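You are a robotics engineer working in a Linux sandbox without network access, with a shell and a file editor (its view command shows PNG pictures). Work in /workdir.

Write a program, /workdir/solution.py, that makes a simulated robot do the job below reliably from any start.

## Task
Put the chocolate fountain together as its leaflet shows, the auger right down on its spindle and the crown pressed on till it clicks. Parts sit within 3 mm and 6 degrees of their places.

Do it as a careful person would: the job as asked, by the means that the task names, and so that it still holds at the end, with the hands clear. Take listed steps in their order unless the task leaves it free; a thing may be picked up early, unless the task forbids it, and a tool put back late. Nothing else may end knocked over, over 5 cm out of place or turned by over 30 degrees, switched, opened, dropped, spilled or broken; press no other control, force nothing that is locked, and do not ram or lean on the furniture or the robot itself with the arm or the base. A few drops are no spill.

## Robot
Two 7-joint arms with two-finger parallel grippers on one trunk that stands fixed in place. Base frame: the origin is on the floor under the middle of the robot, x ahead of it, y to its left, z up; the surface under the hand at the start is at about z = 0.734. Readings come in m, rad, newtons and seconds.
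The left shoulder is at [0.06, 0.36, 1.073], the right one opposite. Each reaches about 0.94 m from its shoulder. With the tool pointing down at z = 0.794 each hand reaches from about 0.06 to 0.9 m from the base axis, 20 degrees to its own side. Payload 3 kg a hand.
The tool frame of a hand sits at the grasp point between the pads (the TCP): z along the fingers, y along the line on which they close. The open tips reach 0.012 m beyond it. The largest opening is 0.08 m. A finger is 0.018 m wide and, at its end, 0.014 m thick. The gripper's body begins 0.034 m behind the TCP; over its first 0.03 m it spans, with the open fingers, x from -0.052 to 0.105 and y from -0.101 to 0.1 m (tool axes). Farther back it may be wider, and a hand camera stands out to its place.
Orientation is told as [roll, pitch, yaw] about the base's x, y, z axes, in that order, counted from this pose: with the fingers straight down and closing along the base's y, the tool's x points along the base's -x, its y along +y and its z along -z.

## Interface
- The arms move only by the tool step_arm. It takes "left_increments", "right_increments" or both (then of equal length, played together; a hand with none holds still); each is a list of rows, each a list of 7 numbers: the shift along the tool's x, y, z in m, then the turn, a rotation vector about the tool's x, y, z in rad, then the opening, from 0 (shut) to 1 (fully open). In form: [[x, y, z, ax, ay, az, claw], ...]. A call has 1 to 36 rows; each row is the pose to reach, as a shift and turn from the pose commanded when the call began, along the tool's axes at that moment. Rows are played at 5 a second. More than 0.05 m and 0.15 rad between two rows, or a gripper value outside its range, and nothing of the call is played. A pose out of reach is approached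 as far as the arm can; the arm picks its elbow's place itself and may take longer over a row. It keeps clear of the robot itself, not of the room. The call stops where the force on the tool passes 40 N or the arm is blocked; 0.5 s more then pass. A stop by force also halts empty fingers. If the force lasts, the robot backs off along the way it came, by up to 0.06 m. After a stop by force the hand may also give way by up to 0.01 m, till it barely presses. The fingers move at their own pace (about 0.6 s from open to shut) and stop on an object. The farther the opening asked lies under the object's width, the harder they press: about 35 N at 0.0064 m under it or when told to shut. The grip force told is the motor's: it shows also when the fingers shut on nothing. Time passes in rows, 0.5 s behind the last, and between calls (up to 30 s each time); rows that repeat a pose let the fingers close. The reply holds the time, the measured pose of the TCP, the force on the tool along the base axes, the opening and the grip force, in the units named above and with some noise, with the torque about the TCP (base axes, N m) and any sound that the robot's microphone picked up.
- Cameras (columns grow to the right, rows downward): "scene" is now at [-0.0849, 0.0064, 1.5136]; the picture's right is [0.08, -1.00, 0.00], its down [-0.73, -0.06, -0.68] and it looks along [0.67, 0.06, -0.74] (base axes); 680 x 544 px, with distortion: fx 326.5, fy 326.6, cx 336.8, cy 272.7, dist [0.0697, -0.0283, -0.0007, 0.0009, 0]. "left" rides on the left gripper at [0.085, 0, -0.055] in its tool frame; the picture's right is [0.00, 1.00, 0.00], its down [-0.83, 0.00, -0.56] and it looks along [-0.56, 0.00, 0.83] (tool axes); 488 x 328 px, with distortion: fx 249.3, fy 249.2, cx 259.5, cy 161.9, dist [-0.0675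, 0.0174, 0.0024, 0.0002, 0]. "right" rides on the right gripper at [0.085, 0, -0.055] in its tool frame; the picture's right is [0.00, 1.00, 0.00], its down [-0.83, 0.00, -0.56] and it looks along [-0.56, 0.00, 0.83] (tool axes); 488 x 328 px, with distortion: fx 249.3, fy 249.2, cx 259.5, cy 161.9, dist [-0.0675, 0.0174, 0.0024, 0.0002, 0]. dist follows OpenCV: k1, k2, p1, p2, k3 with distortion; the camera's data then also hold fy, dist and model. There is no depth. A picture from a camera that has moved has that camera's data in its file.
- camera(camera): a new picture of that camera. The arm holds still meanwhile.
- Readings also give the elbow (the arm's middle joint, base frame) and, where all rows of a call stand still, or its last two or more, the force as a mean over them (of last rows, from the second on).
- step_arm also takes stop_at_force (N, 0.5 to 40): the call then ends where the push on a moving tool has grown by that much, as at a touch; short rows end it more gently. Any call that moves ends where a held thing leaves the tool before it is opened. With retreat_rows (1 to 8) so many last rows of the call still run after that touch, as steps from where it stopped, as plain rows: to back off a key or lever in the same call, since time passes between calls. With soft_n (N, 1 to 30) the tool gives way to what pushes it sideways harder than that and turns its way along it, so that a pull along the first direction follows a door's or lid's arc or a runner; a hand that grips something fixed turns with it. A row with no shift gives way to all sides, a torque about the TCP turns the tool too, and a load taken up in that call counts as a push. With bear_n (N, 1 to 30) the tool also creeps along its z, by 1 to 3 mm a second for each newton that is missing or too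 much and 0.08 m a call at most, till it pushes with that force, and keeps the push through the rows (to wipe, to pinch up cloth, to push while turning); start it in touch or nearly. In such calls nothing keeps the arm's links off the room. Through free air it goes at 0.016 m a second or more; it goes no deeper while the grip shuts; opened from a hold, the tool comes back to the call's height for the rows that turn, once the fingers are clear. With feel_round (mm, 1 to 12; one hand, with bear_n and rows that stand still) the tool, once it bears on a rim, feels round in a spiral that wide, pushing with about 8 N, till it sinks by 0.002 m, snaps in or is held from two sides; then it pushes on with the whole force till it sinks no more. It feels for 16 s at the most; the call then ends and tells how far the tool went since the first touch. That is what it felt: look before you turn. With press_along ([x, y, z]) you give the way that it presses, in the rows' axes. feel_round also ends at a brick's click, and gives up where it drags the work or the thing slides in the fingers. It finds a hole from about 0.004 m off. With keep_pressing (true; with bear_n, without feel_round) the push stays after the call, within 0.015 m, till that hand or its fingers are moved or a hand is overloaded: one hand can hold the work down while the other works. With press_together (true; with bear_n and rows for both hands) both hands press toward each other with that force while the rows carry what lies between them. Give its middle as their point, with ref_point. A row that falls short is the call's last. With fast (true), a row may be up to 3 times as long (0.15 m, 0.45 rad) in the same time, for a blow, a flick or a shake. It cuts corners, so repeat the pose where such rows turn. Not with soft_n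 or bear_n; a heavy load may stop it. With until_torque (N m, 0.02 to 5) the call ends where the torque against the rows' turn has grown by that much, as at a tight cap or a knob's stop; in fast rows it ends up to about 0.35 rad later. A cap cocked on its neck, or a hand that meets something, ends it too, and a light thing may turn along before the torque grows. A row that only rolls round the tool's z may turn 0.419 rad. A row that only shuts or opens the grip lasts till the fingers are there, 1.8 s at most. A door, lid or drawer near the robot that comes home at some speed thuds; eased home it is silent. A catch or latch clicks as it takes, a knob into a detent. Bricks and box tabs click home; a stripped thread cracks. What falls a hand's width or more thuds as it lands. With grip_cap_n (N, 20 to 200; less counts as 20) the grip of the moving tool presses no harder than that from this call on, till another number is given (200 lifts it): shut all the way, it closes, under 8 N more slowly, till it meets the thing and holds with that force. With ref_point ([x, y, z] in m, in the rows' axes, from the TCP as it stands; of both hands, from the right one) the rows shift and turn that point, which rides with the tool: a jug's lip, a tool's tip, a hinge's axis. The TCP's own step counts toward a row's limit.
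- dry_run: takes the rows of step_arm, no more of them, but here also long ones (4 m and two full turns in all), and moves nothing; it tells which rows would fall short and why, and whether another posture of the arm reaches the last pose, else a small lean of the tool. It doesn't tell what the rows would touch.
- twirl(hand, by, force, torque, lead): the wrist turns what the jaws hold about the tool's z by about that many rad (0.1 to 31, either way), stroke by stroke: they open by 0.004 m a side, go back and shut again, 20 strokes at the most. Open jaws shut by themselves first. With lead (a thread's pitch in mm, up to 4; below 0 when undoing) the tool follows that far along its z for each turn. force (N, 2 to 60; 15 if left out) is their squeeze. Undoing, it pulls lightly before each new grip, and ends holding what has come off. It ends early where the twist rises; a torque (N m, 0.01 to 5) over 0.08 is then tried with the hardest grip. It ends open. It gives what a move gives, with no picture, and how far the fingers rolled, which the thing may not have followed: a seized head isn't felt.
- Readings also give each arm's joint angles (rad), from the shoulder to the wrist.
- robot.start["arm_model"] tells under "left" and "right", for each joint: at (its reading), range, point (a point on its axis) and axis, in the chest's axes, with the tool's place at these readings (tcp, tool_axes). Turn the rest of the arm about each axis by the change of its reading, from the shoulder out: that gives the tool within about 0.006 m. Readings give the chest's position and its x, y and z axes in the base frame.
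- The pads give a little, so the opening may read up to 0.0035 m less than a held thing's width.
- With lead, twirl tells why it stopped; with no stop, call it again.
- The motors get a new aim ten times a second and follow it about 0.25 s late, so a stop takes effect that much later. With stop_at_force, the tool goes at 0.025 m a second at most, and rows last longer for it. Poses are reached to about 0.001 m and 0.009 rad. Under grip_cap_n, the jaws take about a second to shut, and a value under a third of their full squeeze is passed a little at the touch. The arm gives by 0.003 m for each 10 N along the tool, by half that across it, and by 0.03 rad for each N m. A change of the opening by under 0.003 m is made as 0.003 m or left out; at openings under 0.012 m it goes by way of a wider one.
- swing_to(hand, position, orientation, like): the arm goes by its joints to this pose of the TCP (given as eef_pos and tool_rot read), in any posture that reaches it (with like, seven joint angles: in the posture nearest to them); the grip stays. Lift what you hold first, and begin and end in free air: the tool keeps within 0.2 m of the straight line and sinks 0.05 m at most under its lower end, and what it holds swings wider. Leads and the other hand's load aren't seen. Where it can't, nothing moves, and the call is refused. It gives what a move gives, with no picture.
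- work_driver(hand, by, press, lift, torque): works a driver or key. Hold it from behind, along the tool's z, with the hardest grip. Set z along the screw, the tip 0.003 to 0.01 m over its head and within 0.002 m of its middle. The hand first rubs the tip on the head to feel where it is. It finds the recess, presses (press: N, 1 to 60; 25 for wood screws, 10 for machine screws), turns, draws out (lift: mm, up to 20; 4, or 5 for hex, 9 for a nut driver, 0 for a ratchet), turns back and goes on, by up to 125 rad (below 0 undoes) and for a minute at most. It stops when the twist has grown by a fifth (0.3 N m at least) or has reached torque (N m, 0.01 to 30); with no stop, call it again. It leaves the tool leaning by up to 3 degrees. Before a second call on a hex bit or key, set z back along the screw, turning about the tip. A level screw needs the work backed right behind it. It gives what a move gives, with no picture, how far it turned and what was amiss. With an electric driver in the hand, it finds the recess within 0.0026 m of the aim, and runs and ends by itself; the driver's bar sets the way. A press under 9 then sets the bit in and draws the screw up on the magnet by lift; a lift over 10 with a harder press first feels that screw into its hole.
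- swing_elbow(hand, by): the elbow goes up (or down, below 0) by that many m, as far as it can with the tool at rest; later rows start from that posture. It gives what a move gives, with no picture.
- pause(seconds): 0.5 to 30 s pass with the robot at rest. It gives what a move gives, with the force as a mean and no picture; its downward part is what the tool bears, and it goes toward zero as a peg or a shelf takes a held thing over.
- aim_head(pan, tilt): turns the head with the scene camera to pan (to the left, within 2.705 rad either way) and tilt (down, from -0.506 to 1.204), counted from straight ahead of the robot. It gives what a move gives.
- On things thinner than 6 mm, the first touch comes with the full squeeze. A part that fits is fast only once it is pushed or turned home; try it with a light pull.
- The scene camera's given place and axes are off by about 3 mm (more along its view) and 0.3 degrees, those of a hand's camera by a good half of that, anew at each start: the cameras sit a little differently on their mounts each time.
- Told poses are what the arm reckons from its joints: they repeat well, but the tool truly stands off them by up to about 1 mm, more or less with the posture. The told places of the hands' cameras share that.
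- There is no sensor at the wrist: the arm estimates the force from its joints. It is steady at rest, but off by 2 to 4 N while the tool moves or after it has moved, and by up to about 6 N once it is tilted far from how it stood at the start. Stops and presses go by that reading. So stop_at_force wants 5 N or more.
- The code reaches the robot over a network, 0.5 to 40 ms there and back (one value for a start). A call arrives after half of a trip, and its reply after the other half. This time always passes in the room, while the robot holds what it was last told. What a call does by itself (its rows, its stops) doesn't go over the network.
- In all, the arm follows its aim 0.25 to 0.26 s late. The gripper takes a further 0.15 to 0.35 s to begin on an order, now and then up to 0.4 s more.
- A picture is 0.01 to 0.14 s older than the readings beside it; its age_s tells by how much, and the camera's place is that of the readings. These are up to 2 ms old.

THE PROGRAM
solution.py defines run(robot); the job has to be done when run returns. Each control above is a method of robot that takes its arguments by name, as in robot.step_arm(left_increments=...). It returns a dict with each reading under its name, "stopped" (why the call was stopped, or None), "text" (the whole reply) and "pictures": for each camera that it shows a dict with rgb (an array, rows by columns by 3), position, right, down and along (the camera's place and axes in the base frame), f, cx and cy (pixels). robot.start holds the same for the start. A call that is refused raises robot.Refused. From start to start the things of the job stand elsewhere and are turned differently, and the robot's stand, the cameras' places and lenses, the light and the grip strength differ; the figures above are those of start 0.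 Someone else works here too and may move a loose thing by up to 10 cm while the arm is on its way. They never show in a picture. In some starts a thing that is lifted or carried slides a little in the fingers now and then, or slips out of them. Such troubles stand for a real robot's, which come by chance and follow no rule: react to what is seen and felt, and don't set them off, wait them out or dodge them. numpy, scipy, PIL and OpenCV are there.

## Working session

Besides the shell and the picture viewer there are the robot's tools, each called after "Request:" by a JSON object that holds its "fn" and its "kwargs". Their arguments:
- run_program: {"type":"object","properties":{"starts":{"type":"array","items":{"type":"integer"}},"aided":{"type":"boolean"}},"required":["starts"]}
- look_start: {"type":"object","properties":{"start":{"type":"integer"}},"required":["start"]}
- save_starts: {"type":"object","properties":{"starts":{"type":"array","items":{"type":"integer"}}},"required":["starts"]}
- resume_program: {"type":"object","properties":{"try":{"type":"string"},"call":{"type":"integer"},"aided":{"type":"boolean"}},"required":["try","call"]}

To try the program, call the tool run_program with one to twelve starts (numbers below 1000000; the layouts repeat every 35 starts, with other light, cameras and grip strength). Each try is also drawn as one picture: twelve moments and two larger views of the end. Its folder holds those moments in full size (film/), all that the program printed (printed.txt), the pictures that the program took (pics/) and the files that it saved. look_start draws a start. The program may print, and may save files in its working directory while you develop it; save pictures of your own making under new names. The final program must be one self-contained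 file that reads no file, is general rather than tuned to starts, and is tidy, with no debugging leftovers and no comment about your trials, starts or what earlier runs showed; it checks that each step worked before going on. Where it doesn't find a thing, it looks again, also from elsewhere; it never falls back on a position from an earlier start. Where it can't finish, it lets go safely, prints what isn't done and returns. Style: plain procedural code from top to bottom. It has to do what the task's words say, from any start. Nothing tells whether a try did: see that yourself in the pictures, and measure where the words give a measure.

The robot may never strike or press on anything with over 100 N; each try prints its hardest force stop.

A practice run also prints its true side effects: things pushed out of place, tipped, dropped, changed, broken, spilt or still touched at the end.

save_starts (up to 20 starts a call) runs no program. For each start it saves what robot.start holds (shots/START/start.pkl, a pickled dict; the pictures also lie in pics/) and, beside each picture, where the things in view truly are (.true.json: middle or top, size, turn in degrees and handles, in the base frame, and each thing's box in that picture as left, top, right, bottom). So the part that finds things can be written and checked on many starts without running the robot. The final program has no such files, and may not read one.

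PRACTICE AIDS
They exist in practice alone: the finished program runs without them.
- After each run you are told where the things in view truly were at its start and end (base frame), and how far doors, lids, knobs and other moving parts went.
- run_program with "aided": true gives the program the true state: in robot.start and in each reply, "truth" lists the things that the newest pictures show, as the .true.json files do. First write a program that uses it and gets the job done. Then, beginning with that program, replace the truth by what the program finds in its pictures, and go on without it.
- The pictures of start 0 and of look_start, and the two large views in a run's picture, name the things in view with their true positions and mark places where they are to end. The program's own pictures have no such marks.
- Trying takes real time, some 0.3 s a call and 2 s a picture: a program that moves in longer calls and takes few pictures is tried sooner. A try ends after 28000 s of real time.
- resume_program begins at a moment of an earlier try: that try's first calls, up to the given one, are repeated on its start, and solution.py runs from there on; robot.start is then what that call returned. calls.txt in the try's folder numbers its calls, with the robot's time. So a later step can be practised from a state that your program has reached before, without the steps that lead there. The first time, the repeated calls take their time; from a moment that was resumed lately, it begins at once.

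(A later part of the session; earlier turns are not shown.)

```bash
cd /workdir && cat src/a_head.py src/b_move.py
```

```text
"""Puts the chocolate fountain together: column, auger, large tier, small tier, crown.

Every part is a body of revolution. Its pose is a pair (foot, axis): the middle of its
underside and the unit vector up its axis, in the base frame. Poses come from matching the
parts' outlines to the edges in the pictures. The dict `w` holds all that is known so far.
"""
import cv2
import numpy as np
from scipy.spatial.transform import Rotation

MM = 0.001
UP = np.array([0.0, 0.0, 1.0])
HANDS = ("left", "right")
ORDER = ("column", "auger", "large tier", "small tier", "crown")
TALL = ("column", "auger")

# Each thing's profile (radius, height; mm), with how clearly the rim at that corner shows.
PROFILES = {
    "base": [(61.7, 0, 1), (63, 8, 0), (59, 50, 0), (56, 62, 0), (86, 96, 1), (84, 98.2, 1),
             (56, 66, 1.5), (27, 66, 0.5), (26.5, 78, 0), (23.8, 79, 1), (23, 66, 0),
             (4.5, 66, 0.5), (4.5, 75.5, 0.5), (0, 75.5, 0)],
    "stand": [(32, 0, 1), (32, 7.6, 1), (18, 8, 0), (18, 45, 0.5), (12.8, 45, 0.5),
              (12.8, 8, 0), (0, 8, 0)],
    "column": [(22, 0, 1), (22, 55, 1), (19, 55, 1), (19, 100, 1), (16, 100, 1), (16, 139, 0),
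               (15.3, 140, 1), (13.2, 140, 3), (13.2, 0, 1), (22, 0, 0)],
    "auger": [(0, 0, 0), (11.5, 0, 2), (11.5, 20, 0), (11.9, 22, 0), (11.7, 115, 0), (4, 115, 0),
              (4, 145, 0), (7, 146, 1), (7, 168.5, 0), (6.3, 169.8, 1), (0, 170, 0)],
    "large tier": [(61.6, 0, 1), (56, 8, 0), (48, 14, 0), (37, 19, 0), (23.6, 23.5, 0),
                   (23.6, 38, 1), (19.6, 38, 1), (19.6, 22.7, 1), (60, 0, 0)],
    "small tier": [(45.5, 0, 1), (42, 6, 0), (36, 12, 0), (29, 16, 0), (20.6, 19.5, 0),
                   (20.6, 34, 1), (16.6, 34, 1), (16.6, 18.7, 1), (44, 0, 0)],
    "crown": [(20.1, 0, 1), (20.1, 12.5, 0), (28.1, 20.8, 1), (26, 22, 1), (13.6, 12.1, 1.5),
              (16, 12, 0), (16, 2.5, 0), (17.2, 0, 0.7), (20.1, 0, 0)],
    "column's neck": [(16, 125, 0), (15.8, 139.3, 1), (13.2, 140, 0.3), (13.2, 125, 0)],
}

# Upright cylinders (radius, bottom, top; mm) that enclose each thing.
BULK = {
    "base": [(68, 0, 70), (87, 70, 99)],
    "stand": [(32, 0, 9), (18, 0, 45)],
    "column": [(22, 0, 55), (19, 55, 100), (16, 100, 140)],
    "auger": [(12, 0, 125), (7, 125, 170)],
    "large tier": [(62, 0, 10), (50, 10, 18), (38, 18, 22), (24, 22, 38)],
    "small tier": [(46, 0, 10), (36, 10, 17), (21, 17, 34)],
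    "crown": [(28, 0, 22)],
}

# How each part goes on. seat: height (mm) of its foot over the table when it is home; entry,
# hover, over: the same where it meets the narrow fit, is lined up, and is brought in; leans:
# the hand's leans (degrees), best first. With the camera on top it can go down beside the tower.
FITS = {
    "column": dict(seat=66, entry=79, hover=92, over=122, leans=(0, -15, 15, -28)),
    "auger": dict(seat=66, entry=206, hover=218, over=230, leans=(0, -15, 15, -28)),
    "large tier": dict(seat=99, entry=144, hover=222, over=256, leans=(-50,)),
    "small tier": dict(seat=148, entry=188, hover=226, over=256, leans=(-45, -50, -38)),
    "crown": dict(seat=194, entry=206, hover=244, over=256, leans=(0, -15, 15, -28)),
}

# Where a part can be held: height and diameter (mm), and the way that leaning pads have to
# shift so that their corners clear a dome or cone. It is put on with the first of these.
GRIPS = {
    "column": [(118, 32, 0), (42, 44, 0), (70, 38, 0), (88, 38, 0), (12, 44, 0), (130, 32, 0)],
    "auger": [(156, 14, 0), (70, 22, 0), (40, 22, 0), (100, 22, 0), (12, 22, 0)],
    "large tier": [(32.5, 47, 1)],
    "small tier": [(28.5, 41, 1)],
    "crown": [(21, 56, 0), (5, 40, -1)],
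}
STAND_FLOOR = 8 * MM
BOWL_FLOOR = (56 * MM, 66 * MM)

# The tilts at which a fallen part rests on the table, and the most that the hand can lean
# from the part's axis when it holds it (degrees).
FALLEN_TILTS = {"column": (90, 180), "auger": (90,), "large tier": (137, 180),
                "small tier": (128, 180), "crown": (69, 180)}
MOST_LEAN = {"column": 90, "auger": 90, "large tier": 85, "small tier": 85, "crown": 160}

# How far the hand can lean either way when it is low over the table (degrees).
LOW_LEANS = (-52, 36)

# Where a part is tried next when it catches on a rim (mm; across and along the jaws).
NUDGES = [(0, 0), (1.2, 0), (-1.2, 0), (0, 1.2), (0, -1.2), (2.4, 0), (-2.4, 0)]

# The hand in its tool frame (mm): boxes (x0, x1, half width, z0, z1) for palm, housing,
# the block on its back and the camera's stalk, and the corners (x, z) of the camera.
HAND_BOXES = [(-18, 18, 103, -95, -34), (-32, 32, 45, -105, -70), (-53, -30, 18, -79, -41),
              (25, 80, 8, -95, -68)]
CAMERA_CORNERS = [(72, -60), (93, -46), (109, -68), (90, -83)]
# A finger: corners (x, y, z) of its black pad's outline, and its pieces' corners (y, z),
# with y counted outward from the gripping face.
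PAD_EDGES = [(9, 0.5, 9.54), (9, 9.6, 9.54), (9, 9.6, -4.53), (-9.53, 9.1, -5), (-9.53, 0.5, -5)]
FINGER_PIECES = [[(-1, 10), (15, 10), (15, -6), (-1, -6)],
                 [(8, -5), (16, -3), (29, -22), (29, -36), (14, -36)],
                 [(-6, -27), (29, -27), (29, -40), (-6, -40)]]
CAMERA_PLACE = np.array([0.085, 0.0, -0.055])
CLEAR_SIGHT = np.array([-0.41, 0.0, 0.912])
ZOOM = 2
PAD = 4 * MM
FULL_GAP = 0.08
POINTING_DOWN = np.diag([-1.0, 1.0, -1.0])
REST_JOINTS = np.array([0.0, 0.1, 0.0, 2.0, 0.0, 1.0, 0.0])
PARK = {"left": np.array([0.36, 0.46, 1.15]), "right": np.array([0.36, -0.40, 1.15])}
TABLE_GUESS = 0.73
TRAVEL_HEIGHT = 0.35
CARRY_GAP = 0.025
LOWEST_GRIP = 0.018
WORK_AREA = np.array([0.65, 0.05, 0.0])
ATTEMPTS = 12

# The least match of an outline that is worth another look, that counts as seeing the thing
# from afar and from close by, and that leaves nothing else to try.
SEEN_FAINTLY, SEEN_FAR, SEEN_CLOSE, SEEN_SURELY = 0.18, 0.26, 0.31, 0.38

# The leaflet's card: width, length of its slope, lean from the vertical, depth of its prop.
CARD_WIDTH, CARD_SLOPE, CARD_LEAN, CARD_DEPTH = 0.42, 0.303, np.radians(30), 0.193


# ---------------------------------------------------------------- geometry

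def unit(v):
    return v / np.maximum(np.linalg.norm(v, axis=-1, keepdims=True), 1e-12)


def turn(vector):
    return Rotation.from_rotvec(vector).as_matrix()


def tilt_of(axis):
    return np.arccos(np.clip(axis[2], -1, 1))


def axis_frame(axis):
    """A rotation whose z is the axis and whose y is level."""
    return Rotation.from_euler("yz", [tilt_of(axis), np.arctan2(axis[1], axis[0])]).as_matrix()


def tool_frame(yaw, lean):
    """The tool pointing down, leaned about the line on which it closes, then yawed."""
    return Rotation.from_euler("yz", np.stack([-lean, yaw], -1)).as_matrix() @ POINTING_DOWN


def righting(axis):
    """The shortest rotation that stands the axis upright."""
    return turn(unit(np.cross(axis, UP)) * tilt_of(axis))


def is_upright(pose):
    return pose[1][2] > 0.995


def all_axes(tilts, spacing):
    """Unit vectors at these tilts, about `spacing` degrees apart all round."""
    angles = [(tilt, yaw) for tilt in tilts for yaw in np.linspace(
        0, 360, int(360 * np.sin(np.radians(tilt)) / spacing) + 1, endpoint=False)]
    return Rotation.from_euler("yz", angles, degrees=True).apply(UP)


def half_height(name):
    return BULK[name][-1][2] * MM / 2


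def along_polygon(corners, spacing):
    corners = np.array(corners, float)
    sides = zip(corners, np.roll(corners, -1, 0))
    return np.vstack([np.linspace(a, b, int(np.linalg.norm(b - a) / spacing) + 1, endpoint=False)
                      for a, b in sides])



def surface_points(name, axis):
    """Points on a part's surface, counted from its foot."""
    r, z = along_polygon(np.array(PROFILES[name])[:, :2], 15).T[..., None]
    angles = np.linspace(0, 2 * np.pi, 16, endpoint=False)
    points = np.dstack([r * np.cos(angles), r * np.sin(angles), z + 0 * angles])
    return points.reshape(-1, 3) @ axis_frame(axis).T * MM

# ---------------------------------------------------------------- moving the arms

def note(w, reply):
    w["reading"] = reply
    w["heard"] += str(reply.get("heard", ""))
    if "left the tool" in str(reply["stopped"]):
        w["held gap"] = np.inf
    return reply


def tool_pose(w, hand):
    reading = w["reading"]
    rotation = Rotation.from_euler("xyz", reading[hand + "_tool_rot"]).as_matrix()
    return np.array(reading[hand + "_eef_pos"]), rotation @ POINTING_DOWN


def is_at(w, hand, position, frame):
    here, now = tool_pose(w, hand)
    return np.linalg.norm(here - position) < 6 * MM and np.linalg.norm(now - frame) < 0.06


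def play(robot, w, hand, shifts, spins=None, **options):
    """Plays rows of shifts and turns given in base axes. False if the call was stopped."""
    frame = tool_pose(w, hand)[1]
    spins = np.zeros_like(shifts) if spins is None else spins
    rows = np.column_stack([shifts @ frame, spins @ frame, [w["opening"][hand]] * len(shifts)])
    reply = robot.step_arm(**{hand + "_increments": rows.tolist()}, **options)
    return not note(w, reply)["stopped"]


def follow(robot, w, hand, shifts, spins, step=0.03):
    """Goes through waypoints given from the present pose, starting and ending gently."""
    here, now = tool_pose(w, hand)
    way = np.vstack([np.zeros(6), np.hstack([shifts, spins])])
    legs = np.linalg.norm(np.diff(way, axis=0).reshape(-1, 2, 3), axis=2) / [step, 0.09]
    marks = np.concatenate([[0], np.cumsum(legs.max(1) + 1e-6)])
    count = int(min(np.ceil(marks[-1]) + 1, 36))
    pace = np.minimum(np.minimum(np.arange(count), np.arange(count)[::-1]) + 1, 2.5)
    rows = np.column_stack([np.interp(np.cumsum(pace) / pace.sum() * marks[-1], marks, column)
                            for column in way.T])
    done = play(robot, w, hand, rows[:, :3], rows[:, 3:])
    return done and is_at(w, hand, here + shifts[-1], turn(spins[-1]) @ now)


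def move_to(robot, w, hand, position, frame=None, step=0.03):
    """A straight move. True if the tool got there."""
    here, now = tool_pose(w, hand)
    spin = np.zeros(3) if frame is None else Rotation.from_matrix(frame @ now.T).as_rotvec()
    return follow(robot, w, hand, (position - here)[None], spin[None], step)


def feel_along(robot, w, hand, shift, step=2 * MM, force=6):
    """A slow straight move that ends at a touch. True if nothing was touched."""
    count = int(np.clip(np.ceil(np.linalg.norm(shift) / step), 1, 36))
    return play(robot, w, hand, np.linspace(shift / count, shift, count), stop_at_force=force)


def set_gap(robot, w, hand, gap):
    w["opening"][hand] = float(min(gap / FULL_GAP, 1.0))
    play(robot, w, hand, np.zeros((1, 3)))


def swing(robot, w, hand, position, frame, joints):
    """Takes an empty hand through free air to a pose, in the posture given, by short legs."""
    here, start = tool_pose(w, hand)[0], np.array(w["reading"][hand + "_joint angles"])
    shares = np.linspace(0, 1, int(np.abs(joints - start).max() / 1.3) + 2)[1:]
    postures = start + np.outer(shares, joints - start)
    _, _, places, frames = arm_frames(w, hand, postures)
    places[:, 2] = np.maximum(places[:, 2], min(here[2], position[2]) + 0.03)
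    places[-1], frames[-1] = position, frame
    angles = Rotation.from_matrix(frames @ POINTING_DOWN).as_euler("xyz")
    legs = zip(places.tolist(), frames, angles.tolist(), postures.tolist())
    for place, leg_frame, orientation, posture in legs:
        try:
            note(w, robot.swing_to(hand=hand, position=place, orientation=orientation,
                                   like=posture))
        except robot.Refused:
            move_to(robot, w, hand, np.array(place), leg_frame)
        if w["reading"]["stopped"]:
            return False
    return is_at(w, hand, position, frame)


def at_height(position, z):
    return np.array([position[0], position[1], z])


def rise(robot, w, hand):
    """Lifts the hand straight up over everything on the table. True if it is up there."""
    here, height = tool_pose(w, hand)[0], w["table"] + TRAVEL_HEIGHT
    if here[2] < height - 0.01:
        move_to(robot, w, hand, at_height(here, height))
    return tool_pose(w, hand)[0][2] > height - 0.03


def park(robot, w, hand):
    if np.linalg.norm(tool_pose(w, hand)[0] - PARK[hand]) < 0.02:
        return True
    joints = solve_arm(w, hand, PARK[hand][None], POINTING_DOWN[None])[0][0]
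    return rise(robot, w, hand) and swing(robot, w, hand, PARK[hand], POINTING_DOWN, joints)


# ---------------------------------------------------------------- choosing how to take a part

def arm_frames(w, hand, joints):
    """Points and axes of the joints, and the tool's pose, for many postures at once."""
    model = w["arms"][hand]
    rotation = np.tile(np.eye(3), (len(joints), 1, 1))
    offset = np.tile(w["chest"], (len(joints), 1))
    points, axes = [], []
    for j in range(7):
        points.append(rotation @ model["point"][j] + offset)
        axes.append(unit(rotation @ model["axis"][j]))
        swivel = turn(axes[j] * (joints[:, j:j + 1] - model["at"][j]))
        rotation = swivel @ rotation
        offset = np.einsum("nij,nj->ni", swivel, offset - points[j]) + points[j]
    return (np.stack(points, 1), np.stack(axes, 1), rotation @ model["tcp"] + offset,
            rotation @ np.transpose(model["tool_axes"]))


def first_guess(w, hand, positions, frames):
    """The rest posture, with shoulder and wrist turned toward each pose."""
    model = w["arms"][hand]
    joints = np.tile(REST_JOINTS, (len(positions), 1))
    outward = positions - w["chest"] - model["point"][0]
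    joints[:, 0] = np.arctan2(outward[:, 1], outward[:, 0]) * np.sign(model["axis"][0][2])
    _, axes, _, now = arm_frames(w, hand, joints)
    gap = np.swapaxes(now, 1, 2) @ frames
    twist = np.arctan2(gap[:, 1, 0] - gap[:, 0, 1], gap[:, 0, 0] + gap[:, 1, 1])
    middle = np.mean(model["range"][6])
    twist = twist * np.sign(axes[0, 6] @ now[0, :, 2])
    joints[:, 6] = (twist - middle + np.pi) % (2 * np.pi) - np.pi + middle
    return joints


def solve_arm(w, hand, positions, frames, joints=None, rounds=40):
    """Elbow-up postures for many tool poses, and how awkward each is (inf: out of reach)."""
    low, high = np.transpose(w["arms"][hand]["range"])
    low = np.where(np.arange(7) == 3, 0.5, low)
    if joints is None:
        joints = first_guess(w, hand, positions, frames)
    for k in range(rounds):
        points, axes, tcp, now = arm_frames(w, hand, joints)
        spin = Rotation.from_matrix(frames @ np.swapaxes(now, 1, 2)).as_rotvec()
        error = np.hstack([positions - tcp, 0.3 * spin])
        rates = np.concatenate([np.cross(axes, tcp[:, None] - points), 0.3 * axes], 2)
        inverse = rates @ np.linalg.inv(np.swapaxes(rates, 1, 2) @ rates + 2e-4 * np.eye(6))
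        relax = -joints * [0, 0, 0.3, 0, 0.05, 0, 0] * (k < rounds - 4)
        rest = error - np.einsum("nji,nj->ni", rates, relax)
        step = relax + np.einsum("nji,ni->nj", inverse, rest)
        step /= np.maximum(1, np.abs(step).max(1, keepdims=True) / 0.25)
        joints = np.clip(joints + step, low, high)
    room = np.minimum(joints - low, high - joints)
    awkward = (np.maximum(0, 0.4 - room) ** 2).sum(1) * 8 + 0.3 * (joints[:, [2, 4]] ** 2).sum(1)
    reached = (np.linalg.norm(error, axis=1) < 2 * MM) & (room.min(1) > 0.06)
    return joints, np.where(reached, awkward, np.inf)


def hand_points(gap, spacing):
    """Points on the hand's surface in the tool frame."""
    points = []
    outlines = [([(x0, z0), (x1, z0), (x1, z1), (x0, z1)], half)
                for x0, x1, half, z0, z1 in HAND_BOXES]
    for corners, half in outlines + [(CAMERA_CORNERS, 14)]:
        for y in np.linspace(-half, half, 2 * int(half / 30) + 3):
            points += [(x, y, z) for x, z in along_polygon(corners, spacing)]
    for out, z in ((0, 13), (14, 13), (14, -5), (26, -22)):
        points += [(x, side * (gap / MM / 2 + out), z) for x in (-9, 9) for side in (-1, 1)]
    return np.array(points) * MM


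def distance_to(name, pose, points):
    """How far the points are from a thing (below 0: inside it)."""
    foot, axis = pose
    height = (points - foot) @ axis
    radius = np.linalg.norm(points - foot - height[..., None] * axis, axis=-1)
    nearest = np.inf
    for size, bottom, top in np.array(BULK[name]) * MM:
        beside, beyond = radius - size, np.maximum(bottom - height, height - top)
        outside = np.hypot(np.maximum(beside, 0), np.maximum(beyond, 0))
        nearest = np.minimum(nearest, outside + np.minimum(np.maximum(beside, beyond), 0))
    if name == "base":
        over_floor = height - BOWL_FLOOR[1]
        over_wall = 0.65 * over_floor - 0.76 * (radius - BOWL_FLOOR[0])
        nearest = np.maximum(nearest, np.minimum(over_floor, over_wall))
    return nearest


def distance_to_leaflet(w, points):
    """How far the points are from the leaflet, and from the wall that it stands before."""
    if w["leaflet"] is None:
        return np.full(points.shape[:-1], np.inf)
    foot, back = w["leaflet"]
    relative = points - at_height(foot, w["table"])
    depth, height = relative @ back, relative[..., 2]
    card = np.max([height * np.sin(CARD_LEAN) - depth * np.cos(CARD_LEAN),
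                   np.abs(relative @ np.cross(back, UP)) - CARD_WIDTH / 2,
                   height - CARD_SLOPE * np.cos(CARD_LEAN)], 0)
    return np.minimum(card, CARD_DEPTH - depth)


def crowding(w, hand, joints, gap, ignore):
    """A cost for how close hand and forearm come to things (inf: they would touch)."""
    points, axes, tcp, frames = arm_frames(w, hand, joints)
    wrist, hinge = points[:, 4], axes[:, 5]
    forearm = axes[:, 4] * np.sign(np.sum(axes[:, 4] * (points[:, 3] - wrist), 1))[:, None]
    balls = [tcp - back * frames[:, :, 2] for back in (0.14, 0.18, 0.22)]
    balls += [wrist + along * forearm + side * hinge for along, side in
              ((0, 0), (0, 0.07), (0, -0.07), (0.08, 0.05), (0.08, -0.05), (0.17, 0), (0.26, 0))]
    skin = tcp[:, None] + hand_points(gap, 20) @ np.swapaxes(frames, 1, 2)
    body = np.concatenate([np.stack(balls, 1), skin], 1)
    size = np.where(np.arange(body.shape[1]) < len(balls), 0.065, 0.0)
    nearest = distance_to_leaflet(w, body) - 8 * MM
    for name, pose in w["things"].items():
        if name not in ignore:
            nearest = np.minimum(nearest, distance_to(name, pose, body))
    nearest = (nearest - size).min(1)
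    over_table = (body[..., 2] - size).min(1) - w["table"]
    cost = (np.maximum(0, 0.025 - nearest) / 0.02) ** 2
    return np.where((nearest > 3 * MM) & (over_table > 0), cost, np.inf)


def grip_height(grip, lean):
    """Height of the pads' middle on the part."""
    corner = 9 * (np.abs(np.cos(lean)) + np.abs(np.sin(lean)) - 1)
    return (grip[0] + grip[2] * corner) * MM


def open_gap(grip):
    return min(FULL_GAP, (grip[1] + 26) * MM)


def rate_descents(w, hand, low, frames, top, gap, ignore):
    """Costs of going straight down from height `top` to the poses, and the upper postures."""
    joints, cost = solve_arm(w, hand, low, frames)
    fine = np.flatnonzero(np.isfinite(cost))
    if len(fine):
        cost[fine] += crowding(w, hand, joints[fine], gap, ignore)
        for share in (0.1, 0.25, 0.5, 1.0):
            higher = low[fine] + np.outer(share * (top - low[fine, 2]), UP)
            joints[fine], awkward = solve_arm(w, hand, higher, frames[fine], joints[fine], 12)
            crowded = crowding(w, hand, joints[fine], gap, ignore)
            cost[fine] = np.maximum(cost[fine], awkward + crowded)
    for posture in w["failed postures"]:
        cost += np.abs(joints - posture).max(1) < 0.6
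    return joints, cost


def carry_is_possible(w, hand, joints, start, start_frames, end, end_frames):
    """Whether the arm can follow each straight move from start to end."""
    spin = Rotation.from_matrix(end_frames @ np.swapaxes(start_frames, 1, 2)).as_rotvec()
    fine = np.ones(len(joints), bool)
    for share in np.linspace(0.1, 1, 10):
        joints, cost = solve_arm(w, hand, start + share * (end - start),
                                 turn(share * spin) @ start_frames, joints, 8)
        fine &= np.isfinite(cost)
    return fine


def grip_pose(w, pose, grip, yaw, lean):
    """The tool's pose on a part, with yaw and lean counted as if the part stood upright."""
    foot, axis = pose
    frame = axis_frame(axis) @ tool_frame(yaw, lean)
    position = foot + np.multiply.outer(grip_height(grip, lean), axis) - PAD * frame[..., 2]
    position[..., 2] = np.maximum(position[..., 2], w["table"] + LOWEST_GRIP)
    return position, frame


def on_tower(w, foot):
    return np.linalg.norm((foot - w["things"]["base"][0])[:2]) < 0.012


def in_the_way_anyhow(w, name, foot):
    """What the hand is meant to come close to when it holds the part at this place."""
    return [name] + [part for part in ORDER if part in w["things"]
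                     and on_tower(w, foot) and on_tower(w, w["things"][part][0])]


def ways_to_put(w, name, goal, grip, yaws, leans):
    """Tool poses that set the part down as near to the goal as the hand can lean over the
    table, and the tilts that the part is left with."""
    if name in TALL:
        return *grip_pose(w, goal, grip, yaws, leans), 0 * leans
    possible = np.clip(leans, *np.radians(LOW_LEANS))
    frames, tilts = tool_frame(yaws, possible), np.abs(leans - possible)
    r, z = np.array(PROFILES[name])[:, :2].T[..., None] * MM
    heights = (r * np.sin(tilts) + (grip_height(grip, leans) - z) * np.cos(tilts)).max(0)
    return goal[0] + np.outer(heights, UP) - PAD * frames[:, :, 2], frames, tilts


def plan_grip(w, name, goal, grip, leans):
    """The best hand, lean and yaws to take the part and bring it to the pose `goal`."""
    pose, gap = w["things"][name], open_gap(grip)
    yaws, leans = (grid.ravel() for grid in np.radians(np.meshgrid(np.arange(0, 360, 15), leans)))
    takes, take_frames = grip_pose(w, pose, grip, yaws, leans)
    puts, frames, tilts = ways_to_put(w, name, goal, grip, yaws, leans)
    unwanted = 2.5 * np.abs(np.abs(leans) - abs(leans[0])) + 5 * tilts
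    unwanted[(tilts > 0) & (tilts > min(tilt_of(pose[1]) - 0.5, 1.8))] = np.inf
    travel = w["table"] + TRAVEL_HEIGHT
    top = max(travel, w["table"] + (FITS[name]["over"] + grip[0] + 10) * MM)
    best = None
    for hand in HANDS:
        take_joints, take_cost = rate_descents(w, hand, takes, take_frames, travel, gap,
                                               in_the_way_anyhow(w, name, pose[0]))
        if np.isinf(take_cost + unwanted).all():
            continue
        put_joints, put_cost = rate_descents(w, hand, puts, frames, top, gap,
                                             in_the_way_anyhow(w, name, goal[0]))
        cost = (take_cost + unwanted)[:, None] + put_cost
        cost += 0.1 * np.abs(take_joints[:, None] - put_joints).sum(2)
        cost[leans[:, None] != leans] = np.inf
        i, j = np.unravel_index(np.argsort(cost, axis=None)[:40], cost.shape)
        fine = np.isfinite(cost[i, j]) & carry_is_possible(
            w, hand, take_joints[i], takes[i] * [1, 1, 0] + travel * UP, take_frames[i],
            puts[j] * [1, 1, 0] + top * UP, frames[j])
        i, j = i[np.argmax(fine)], j[np.argmax(fine)]
        if fine.any() and (best is None or cost[i, j] < best["cost"]):
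            best = dict(cost=cost[i, j], hand=hand, joints=take_joints[i], put=frames[j],
                        hold=(grip, yaws[i], leans[i]),
                        place=at_height(puts[j] + PAD * frames[j][:, 2], w["table"]))
    return best


def seat_of(w, name):
    return w["things"]["base"][0] + FITS[name]["seat"] * MM * UP


def plan_fitting(w, name):
    """A plan to put the part on the fountain, if it stands upright where a hand can take it."""
    if not is_upright(w["things"][name]):
        return None
    return plan_grip(w, name, (seat_of(w, name), UP), GRIPS[name][0], FITS[name]["leans"])


def imagined(w, poses):
    return dict(w, things={**w["things"], **poses})


def when_due(w, name):
    """The scene as it will be when the parts before this one are on."""
    return imagined(w, {part: (seat_of(w, part), UP) for part in ORDER[:ORDER.index(name)]})


def room_round(w, name, points):
    """How far the points are from everything but the named thing."""
    return np.min([distance_to(other, pose, points) for other, pose in w["things"].items()
                   if other != name] + [distance_to_leaflet(w, points)], 0)


def free_spots(w, name):
    """Spots for the part, roomiest first, between places that are known to be on the table."""
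    places = np.array(w["table places"])
    spots = np.random.default_rng(0).dirichlet([0.4] * len(places), 2000) @ places
    spots[:, 2] = w["table"]
    room = np.minimum(room_round(w, name, spots), room_round(w, name, spots + 0.08 * UP))
    chosen = []
    while len(chosen) < 6 and room.max() > (BULK[name][0][0] + 12) * MM:
        chosen.append(spots[room.argmax()])
        room[np.linalg.norm(spots - chosen[-1], axis=1) < 0.06] = 0
    return chosen


def plan_standing_up(w, name):
    """A plan to stand the part on a free spot from which it can be put on when it is due."""
    leans = sorted((lean for lean in range(-160, 161, 10) if abs(lean) <= MOST_LEAN[name]), key=abs)
    for spot in free_spots(w, name):
        for grip in GRIPS[name][:1 if name in TALL else None]:
            plan = plan_grip(w, name, (spot, UP), grip, leans)
            if plan and plan_fitting(imagined(when_due(w, name), {name: (spot, UP)}), name):
                return plan
    return None


def plan_laying_free(w, name):
    """A plan to lay a fallen tall part, held anywhere, where its top can be got at."""
    leans = sorted([*range(-135, -30, 15), *range(45, 150, 15)], key=lambda a: abs(abs(a) - 90))
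    axes = turn(np.outer([0, 1, -1, 2, -2], UP)) @ unit(w["things"][name][1] * [1, 1, 0])
    goals = [(spot - half_height(name) * axis + BULK[name][0][0] * MM * UP, axis)
             for spot in free_spots(w, name)[:3] for axis in axes]
    for goal in goals:
        clear = room_round(w, name, goal[0] + surface_points(name, goal[1])).min() > 0.012
        if clear and plan_standing_up(imagined(w, {name: goal}), name):
            for grip in GRIPS[name][1:] + GRIPS[name][:1]:
                plan = plan_grip(w, name, goal, grip, leans)
                if plan:
                    return plan
    return None


def carry(robot, w, hand, name, goal, frame):
    """Carries the part till the tool is at `goal`, no higher than what is in the way needs."""
    (here, now), held = tool_pose(w, hand), w["held"]
    shares = np.linspace(0, 1, 25)[:, None]
    spins = shares * Rotation.from_matrix(frame @ now.T).as_rotvec()
    frames = turn(spins) @ now
    line = here + shares * (goal - here)
    skin = (held[0] + surface_points(name, held[1])) @ np.swapaxes(frames, 1, 2)
    last = line[-1].copy()
    line[:, 2] = np.maximum(here[2], w["table"] + CARRY_GAP - skin[..., 2].min(1))
    joints = solve_arm(w, hand, line, frames)[0]
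    for _ in range(40):
        joints, awkward = solve_arm(w, hand, line, frames, joints, 6)
        blocked = np.isinf(awkward) | (crowding(w, hand, joints, w["open gap"], [name]) > 0.4)
        blocked |= room_round(w, name, line[:, None] + skin).min(1) < 18 * MM
        line[blocked & (line[:, 2] < max(last[2], w["table"] + TRAVEL_HEIGHT)), 2] += 8 * MM
    line[:, 2] = np.maximum.accumulate(np.concatenate([line[:, 2], [0, 0]]))[2:]
    start_and_end = [0, *range(len(line)), -1]
    line = np.vstack([here, line, last])
    return follow(robot, w, hand, line - here, spins[start_and_end], 0.02)
```

```bash
cd /workdir && cat src/c_see.py src/d_look.py
```

```text
# ---------------------------------------------------------------- pictures and outlines

def edge_field(image):
    """Twice the angle of each edge's normal, as a vector that is about 1 long on the crest of
    any clear edge, however bright or dull the picture is."""
    across, down = (np.atleast_3d(cv2.Scharr(image, -1, *way)) for way in ((1, 0), (0, 1)))
    power = (across ** 2 + down ** 2).sum(2)
    crest = cv2.GaussianBlur(cv2.dilate(power, np.ones((7, 7), np.uint8)), (0, 0), 1.0)
    grain = 12 * float(np.percentile(power[::4, ::4], 35)) + 1e-9
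    field = np.dstack([(across ** 2 - down ** 2).sum(2), (2 * across * down).sum(2)])
    return field / (crest + grain)[..., None]


def make_view(picture):
    """An undistorted, enlarged picture with its camera, its edges and its edges of colour."""
    lens = np.array([[picture["f"], 0, picture["cx"]], [0, picture["fy"], picture["cy"]],
                     [0, 0, 1]])
    zoomed = np.diag([ZOOM, ZOOM, 1]) @ lens
    size = tuple(ZOOM * n for n in picture["rgb"].shape[1::-1])
    maps = cv2.initUndistortRectifyMap(lens, np.array(picture["dist"]), None, zoomed, size,
                                       cv2.CV_32FC1)
    rgb = cv2.remap(picture["rgb"].astype(np.float32), *maps, cv2.INTER_CUBIC,
                    borderMode=cv2.BORDER_REPLICATE)
    rgb = cv2.GaussianBlur(rgb, (0, 0), 0.6 * ZOOM)
    warmth = cv2.GaussianBlur(np.log((rgb[..., 0] + 40) / (rgb[..., 2] + 40)), (0, 0), 0.7 * ZOOM)
    edges = edge_field(rgb)
    axes = np.array([picture[key] for key in ("right", "down", "along")])
    return dict(rgb=rgb, edges=edges, tints=0.4 * edges + 0.8 * edge_field(warmth),
                eye=np.array(picture["position"]), matrix=zoomed @ axes,
                free=np.ones(size[::-1], np.float32))


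def project(view, points):
    matrix = np.column_stack([view["matrix"], -view["matrix"] @ view["eye"]])
    pixels = cv2.perspectiveTransform(np.asarray(points, np.float32).reshape(1, -1, 3), matrix)
    return pixels.reshape(*points.shape[:-1], 2)


def sample(view, layer, points):
    """The layer's values where (rows of) points show; 0 outside the picture."""
    pixels = project(view, points).reshape(-1, points.shape[-2], 2)
    values = cv2.remap(view[layer], pixels, None, cv2.INTER_LINEAR)
    return values.reshape(points.shape[:-1] + view[layer].shape[2:])


def expected_edges(view, points, tangents, weights):
    """What the edge field holds at points that lie on edges along these tangents, weighted."""
    u, v = unit(project(view, points + 0.5 * MM * tangents) - project(view, points)).T
    return (np.column_stack([v * v - u * u, -2 * u * v]) * weights[:, None]).astype(np.float32)


def agreement(view, layer, rows, expected):
    """How well each row of points lies on the edges expected."""
    return sample(view, layer, rows).reshape(len(rows), -1) @ expected.ravel()


def climb(score, spread, count=400, rounds=9):
    """The parameters within about `spread` of zero that score best, and their score."""
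    chance = np.random.default_rng(0)
    spread = np.array(spread, float)
    tried = np.vstack([0 * spread, chance.uniform(-1, 1, (4 * count, len(spread))) * spread])
    for _ in range(rounds):
        scores = score(tried)
        best = tried[np.argsort(-scores)[:count // 16]]
        steps = chance.normal(size=(count, len(best))) @ (best - best.mean(0)) / len(best) ** 0.5
        starts = best[(chance.random(count) ** 2 * len(best)).astype(int)]
        tried = np.vstack([best, starts + steps * chance.random((count, 1))])
    return best[0], float(scores.max())


def along_lines(corners, count):
    """Points and tangents on the middle stretches of a chain of straight edges."""
    points = np.linspace(corners[:-1], corners[1:], count + 4, axis=-2)[..., 2:-2, :]
    tangents = np.broadcast_to(unit(np.diff(corners, axis=0))[..., None, :], points.shape)
    return points.reshape(-1, 3), tangents.reshape(-1, 3)


def in_tool_frame(view):
    """A hand's view as seen from its tool, where whatever the hand holds stays put."""
    position, frame = view["tool"]
    return dict(view, eye=(view["eye"] - position) @ frame, matrix=view["matrix"] @ frame)


def mount_error(views):
    """How far a hand's camera sits from its told place, by where it sees the open pads."""
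    edges = (np.array(PAD_EDGES) * MM + [0, FULL_GAP / 2, 0])
    points, tangents = np.hstack([along_lines(edges * [1, side, 1], 7) for side in (-1, 1)])
    expected = expected_edges(views[0], points, tangents, np.ones(len(points)) / len(points))

    def score(errors):
        seen = (points - errors[:, None, :3]) @ turn(errors[:, 3:] * unit(views[0]["eye"]))
        return np.mean([agreement(view, "edges", seen, expected) for view in views], 0)

    error, match = climb(score, [7 * MM, 6 * MM, 7 * MM, 0.01], 800)
    return error[:3] * (match > 0.5)


def mask_fingers(view, gap):
    position, frame = view["tool"]
    for side in (-1, 1):
        for piece in FINGER_PIECES:
            corners = [(x, side * (gap / MM / 2 + y), z) for y, z in piece for x in (-11, 11)]
            pixels = project(view, position + np.array(corners) * MM @ frame.T)
            cv2.fillConvexPoly(view["free"], cv2.convexHull(pixels.astype(np.int32)), 0)


def hidden_by(name, pose, points, eye):
    """Which of the points a thing hides from the eye."""
    frame = axis_frame(pose[1])
    start, ray = (points - pose[0]) @ frame / MM, unit(eye - points) @ frame
    r, z = np.array(PROFILES[name], float)[:, :2].T
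    wider, higher = np.diff(r), np.diff(z) + 1e-3
    at_start = r[:-1] + (start[:, 2:] - z[:-1]) * wider / higher
    growth = ray[:, 2:] * wider / higher
    a = (ray[:, :2] ** 2).sum(1)[:, None] - growth ** 2
    b = (ray[:, :2] * start[:, :2]).sum(1)[:, None] - at_start * growth
    c = (start[:, :2] ** 2).sum(1)[:, None] - at_start ** 2
    with np.errstate(invalid="ignore", divide="ignore"):
        far = (-b + np.multiply.outer([-1, 1], np.sqrt(b * b - a * c))) / a
        share = (start[:, 2:] + far * ray[:, 2:] - z[:-1]) / higher
        return ((far > 1.0) & (share >= 0) & (share <= 1)).any((0, 2))


def outline(name, pose, eye, spacing=3.0):
    """Points and tangents of the rims and silhouettes that the eye sees, from the foot."""
    frame = axis_frame(pose[1])
    x, y, height = (eye - pose[0]) @ frame / MM
    profile = np.array(PROFILES[name], float)
    marks = [(r, z, a, 0, 0, weight) for r, z, weight in profile[profile[:, 2] > 0]
             for a in np.linspace(0, 2 * np.pi, int(25 * r ** 0.5 / spacing), endpoint=False)]
    for first, second in zip(profile[:-1, :2], profile[1:, :2]):
        wider, higher = second - first
        reach = first[0] * higher + (height - first[1]) * wider
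        if abs(reach) < abs(higher) * np.hypot(x, y):
            angle = np.arccos(reach / higher / np.hypot(x, y))
            count = int(np.hypot(wider, higher) / spacing + 0.7)
            marks += [(*(first + (k + 0.5) / count * (second - first)),
                       np.arctan2(y, x) + side * angle, wider, higher, 1)
                      for k in range(count) for side in (-1, 1)]
    r, z, angle, wider, higher, weights = np.array(marks).T[..., None]
    outward = np.hstack([np.cos(angle), np.sin(angle), 0 * angle]) @ frame.T
    points = (r * outward + z * pose[1]) * MM
    rays = unit(eye - pose[0] - points)
    tangents = unit(np.where(higher == 0, np.cross(outward, pose[1]),
                             wider * outward + higher * pose[1]))
    weights = weights[:, 0] * np.linalg.norm(np.cross(rays, tangents), axis=1)
    seen = ~hidden_by(name, pose, pose[0] + points, eye)
    return points[seen], tangents[seen], weights[seen] / weights[seen].sum()


def visible_outline(view, name, pose, others):
    """The outline without what fingers, other things or the picture's frame hide."""
    points, tangents, weights = outline(name, pose, view["eye"])
    places = pose[0] + points
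    weights = weights * sample(view, "free", places)
    weights[(places - view["eye"]) @ view["matrix"][2] < 0.02] = 0
    for other, place in others.items():
        if other != name and weights.any():
            weights[hidden_by(other, place, places, view["eye"])] = 0
    seen = weights > 0
    return points[seen], expected_edges(view, places, tangents, weights)[seen], weights.sum()


def layer_for(name):
    return "tints" if name == "auger" else "edges"


def fit(views, name, pose, others, shift, tilt=(0, 0, 0), pivot=0.0, axes=np.eye(3), count=240,
        least=0.05):
    """The pose near the given one that matches the views best, and how well it does (0 to 1).

    shift (mm) and tilt (degrees) bound the search along and about the three axes; the thing
    tilts about the point `pivot` up its own axis. The match suffers where the views together
    show less than the share `least` of an outline.
    """
    bounds = np.concatenate([np.multiply(shift, MM), np.radians(tilt)])
    for spread in (bounds, np.minimum(bounds, [1.5 * MM] * 3 + [0.02] * 3)):
        outlines = [(view, *visible_outline(view, name, pose, others)) for view in views]
        total = sum(share for *_, share in outlines)
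        if total < 0.05:
            return pose, 0.0
        lever = pivot * pose[1]

        def score(changes):
            middles = pose[0] + lever + changes[:, None, :3] @ axes
            turned = turn(-changes[:, 3:] @ axes)
            match = sum(agreement(view, layer_for(name), middles + (points - lever) @ turned, edges)
                        for view, points, edges, share in outlines if share)
            return match / max(total, least) - 0.015 * ((changes / (bounds + 1e-9)) ** 2).sum(1)

        change, match = climb(score, spread, count, 7)
        axis = turn(change[3:] @ axes) @ pose[1]
        pose = (pose[0] + lever + change[:3] @ axes - pivot * axis, axis)
    return pose, match


def best_of(found):
    return max(found, key=lambda pose_and_match: pose_and_match[1])


def fountain_heights(w):
    """The height of the fountain's top as it stands, for each mm out from its axis."""
    heights = np.full(400, w["table"])
    for name in ["base"] + w["done"]:
        r, z = along_polygon(np.array(PROFILES[name])[:, :2], 0.5).T
        np.maximum.at(heights, r.astype(int), w["things"][name][0][2] + z * MM)
    return heights


def resting_feet(w, name, axis, places, ground):
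    """The part's foot with its middle over each place: on the free table, or on a given ground."""
    skin, lever = surface_points(name, axis), half_height(name) * axis
    feet = (places - lever) * [1, 1, 0] + (w["table"] - skin[:, 2].min()) * UP
    if ground is None:
        return feet[room_round(w, name, feet + lever) > 10 * MM]
    offsets = (feet - w["things"]["base"][0]) @ [1, 1j, 0]
    near = np.abs(offsets + lever @ [1, 1j, 0]) < 0.09 + half_height(name) / 2
    radii = np.abs(offsets[near, None] + skin[::3] @ [1, 1j, 0]) / MM
    heights = (ground[radii.astype(int)] - skin[::3, 2]).max(1)
    return np.column_stack([feet[near, :2], heights])


def search(w, views, name, axes, middle, radius, step=3 * MM, ground=None):
    """The likeliest pose of a thing round a place, with one of these axes, and its match."""
    blur = 1.2 if len(axes) == 1 else 2.2
    soft = [dict(view, soft=cv2.GaussianBlur(view[layer_for(name)], (0, 0), blur)
                 * view["free"][..., None]) for view in views]
    tile = np.mgrid[-20:20, -20:20, :1].reshape(3, -1).T * step
    count = int(np.ceil(radius / (40 * step) - 0.5))
    corners = np.mgrid[-count:count + 1, -count:count + 1, :1].reshape(3, -1).T * 40 * step
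    peaks = []
    for corner in corners[np.linalg.norm(corners, axis=1) < radius + 20 * step]:
        for axis in axes:
            feet = resting_feet(w, name, axis, middle + corner + tile, ground)
            if len(feet):
                match, seen, foot = 0, 0.5, np.median(feet, 0)
                for view in soft:
                    points, tangents, weights = outline(name, (foot, axis), view["eye"], 6.0)
                    rows = np.float32(feet)[:, None] + np.float32(points)
                    edges = expected_edges(view, foot + points, tangents, weights)
                    match = match + agreement(view, "soft", rows, edges)
                    seen = seen + sample(view, "free", rows[:, ::9]).mean(1)
                peaks.append((np.max(match / seen), (feet[np.argmax(match / seen)], axis)))
    peaks = sorted(peaks, key=lambda peak: -peak[0])[:8 + min(len(axes) // 3, 32)]
    slack = 14 if name in TALL and len(axes) > 1 else 4
    shift, tilt = ((slack, slack, 0), (0, 0, 7)) if ground is None else ((slack, slack, 8), [10] * 3)
    return best_of([fit(views, name, pose, w["things"], shift, tilt, half_height(name),
                        count=24 * slack, least=0.6) for _, pose in peaks] or [((middle, UP), 0.0)])


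def find_leaflet(w, view):
    """The middle of the front foot of the card behind the base, and the way that it leans."""
    top = CARD_SLOPE * np.array([np.sin(CARD_LEAN), 0, np.cos(CARD_LEAN)])
    side = np.array([0, CARD_WIDTH / 2, 0])
    points, tangents = along_lines(np.array([side, side + top, top - side, -side, side]), 20)
    weights = np.ones(len(points)) / len(points)
    view = dict(view, soft=cv2.GaussianBlur(view["edges"], (0, 0), 1.0))
    behind = np.mgrid[20:100, -55:55, :1].reshape(3, -1).T * 4 * MM
    peaks = []
    for frame in turn(np.outer(np.radians(np.arange(-75, 75, 1.5)), UP)):
        feet, corners = w["things"]["base"][0] + behind @ frame.T, points @ frame.T
        edges = expected_edges(view, feet.mean(0) + corners, tangents @ frame.T, weights)
        match = agreement(view, "soft", feet[:, None] + corners, edges)
        peaks.append(((feet[match.argmax()], frame[:, 0]), match.max()))
    return best_of(peaks)[0]


# ---------------------------------------------------------------- looking for things

def look(robot, w, camera):
    """A new view. The first few of each hand, while it is wide open, calibrate its camera."""
    view = make_view(robot.camera(camera=camera)["pictures"][camera])
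    if camera in HANDS:
        gap = w["reading"][camera + "_finger_gap"]
        view["tool"] = tool_pose(w, camera)
        if gap > FULL_GAP - 0.3 * MM and len(w["pad views"][camera]) < 3:
            w["pad views"][camera].append(in_tool_frame(view))
            w["mount"][camera] = mount_error(w["pad views"][camera])
        view["eye"] = view["eye"] + view["tool"][1] @ w["mount"][camera]
        mask_fingers(view, gap)
    return view


def make_room_for(robot, w, hand):
    return park(robot, w, HANDS[hand == "left"]) and rise(robot, w, hand)


def look_down_at(robot, w, target, distance, earlier):
    """A hand's view of a place from above, from elsewhere than the earlier ones; in a list."""
    yaws, leans = np.meshgrid(np.radians(np.arange(0, 360, 20)), np.radians([-20, -10, 0, 10, 20]))
    frames = tool_frame(yaws.ravel(), leans.ravel())
    sight = frames @ CLEAR_SIGHT
    places = target - distance * sight - frames @ CAMERA_PLACE
    places[:, 2] = np.maximum(places[:, 2], w["table"] + TRAVEL_HEIGHT)
    cost = 4 * sight[:, 2]
    for view in earlier:
        apart = np.linalg.norm(places + frames @ CAMERA_PLACE - view["eye"], axis=1)
        cost = cost + 10 * np.maximum(0, 0.2 - apart)
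    choices = []
    for hand in HANDS:
        joints, awkward = solve_arm(w, hand, places, frames)
        effort = 0.1 * np.abs(joints - w["reading"][hand + "_joint angles"]).sum(1)
        total = cost + awkward + effort + crowding(w, hand, joints, FULL_GAP, [])
        choices.append((total.min(), hand, total.argmin(), joints[total.argmin()]))
    total, hand, best, joints = min(choices)
    if np.isfinite(total) and make_room_for(robot, w, hand):
        if swing(robot, w, hand, places[best], frames[best], joints):
            return [look(robot, w, hand)]
    return []


def anchored(w, view):
    """The view, shifted so that it has the base where the other views have it."""
    base = w["things"]["base"]
    seen, match = fit([view], "base", base, w["things"], (8, 8, 0))
    return dict(view, eye=view["eye"] + (base[0] - seen[0]) * (match > 0.25))


def find_base(robot, w):
    """Looks for the base with the head, turning it aside if need be. Gives the view."""
    pan, tilt = w["reading"]["head pan, tilt"]
    for aside in (0, 0.3, -0.3, 0.7, -0.7):
        if aside:
            note(w, robot.aim_head(pan=pan + aside, tilt=tilt))
        view = look(robot, w, "scene")
        pose, match = search(w, [view], "base", [UP], WORK_AREA, 0.45, 4 * MM)
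        if match > SEEN_FAR:
            w["things"]["base"] = pose
            return view
    return None


def goes_on(name):
    return "base" if name == "column" else "column"


def fit_on_tower(w, views, name):
    """The best match for the part anywhere between its seat and the rim that it may catch on."""
    foot = w["things"][goes_on(name)][0]
    heights = np.arange(FITS[name]["seat"], min(FITS[name]["entry"], FITS[name]["seat"] + 45) + 4, 6)
    return best_of(fit(views, name, (at_height(foot, w["table"] + height * MM), UP), w["things"],
                       (2, 2, 4), count=96) for height in heights)


def find(w, views, name, middle, radius):
    """The best match for a part: standing, in its stand, on the tower, or fallen somewhere.

    Fallen poses have to match better, since there are so many more of them to choose from.
    """
    found = [search(w, views, name, [UP], middle, radius)]
    if name == "auger":
        stand, match = search(w, views, "stand", [UP], middle, radius)
        if match > SEEN_CLOSE:
            w["things"]["stand"] = stand
        foot = w["things"].get("stand", stand)[0] + STAND_FLOOR * UP
        found.append(fit(views, name, (foot, UP), w["things"], (3, 3, 0), least=0.6))
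    if name == ORDER[len(w["done"])]:
        found.append(fit_on_tower(w, views, name))
    if best_of(found)[1] < SEEN_SURELY:
        pose, match = search(w, views, name, all_axes(FALLEN_TILTS[name], 10), middle, radius)
        found.append((pose, match - 0.03))
    if best_of(found)[1] < SEEN_SURELY:
        pose, match = search(w, views, name, all_axes(range(0, 181, 15), 15), middle, radius,
                             4 * MM, fountain_heights(w))
        found.append((pose, match - 0.06))
    return best_of(found)


def locate(robot, w, name):
    """Looks for a part where it was last, then round the base. True if a further view agrees."""
    base = w["things"]["base"][0]
    last = at_height(w["things"].pop(name, (base, UP))[0], w["table"])
    side = np.cross(UP, w["leaflet"][1])
    for middle in [last] + [base + aside * side for aside in (0.2, -0.2, 0, 0.42, -0.42)]:
        views = look_down_at(robot, w, middle, 0.45, [])
        views += look_down_at(robot, w, middle, 0.45, views)
        pose, match = find(w, views, name, middle, 0.3) if views else (None, 0)
        if match > SEEN_FAINTLY:
            middle = pose[0] + half_height(name) * pose[1]
            further = look_down_at(robot, w, middle, 0.35, views)
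            pose, match = find(w, views + further, name, middle, 0.03)
            agrees = fit(further or views, name, pose, w["things"], (4, 4, 0), least=0.25)[1]
            if match > SEEN_FAINTLY and agrees > SEEN_FAR:
                w["things"][name] = pose
                return True
    return False


def survey(robot, w):
    """Finds the base, the table's height, the leaflet and the parts. False without a base."""
    for hand in HANDS:
        park(robot, w, hand)
    scene = find_base(robot, w)
    if scene is None:
        return False
    base = w["things"]["base"]
    w["leaflet"] = find_leaflet(w, scene)
    views = [scene]
    for aside in (0.19, 0, -0.19):
        views += look_down_at(robot, w, base[0] + aside * np.cross(UP, w["leaflet"][1]), 0.5, views)
    base = best_of(search(dict(w, table=TABLE_GUESS + higher * MM), views[-3:], "base", [UP], base[0],
                          0.03, 2 * MM) for higher in range(-24, 25, 4))[0]
    base = w["things"]["base"] = fit(views[-3:], "base", base, {}, (2, 2, 5))[0]
    w["table"] = base[0][2]
    views = [anchored(w, view) for view in views]
    w["leaflet"] = find_leaflet(w, views[0])
    for name in ("large tier", "small tier", "column", "stand", "crown"):
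        pose, match = search(w, views, name, [UP], base[0], 0.42)
        if match > SEEN_FAR:
            w["things"][name] = pose
            if name == "stand":
                w["things"]["auger"] = (pose[0] + STAND_FLOOR * UP, UP)
    for name in ORDER:
        if name not in w["things"]:
            locate(robot, w, name)
    w["table places"] = [foot for foot, _ in w["things"].values()] + [w["leaflet"][0]]
    return True
```

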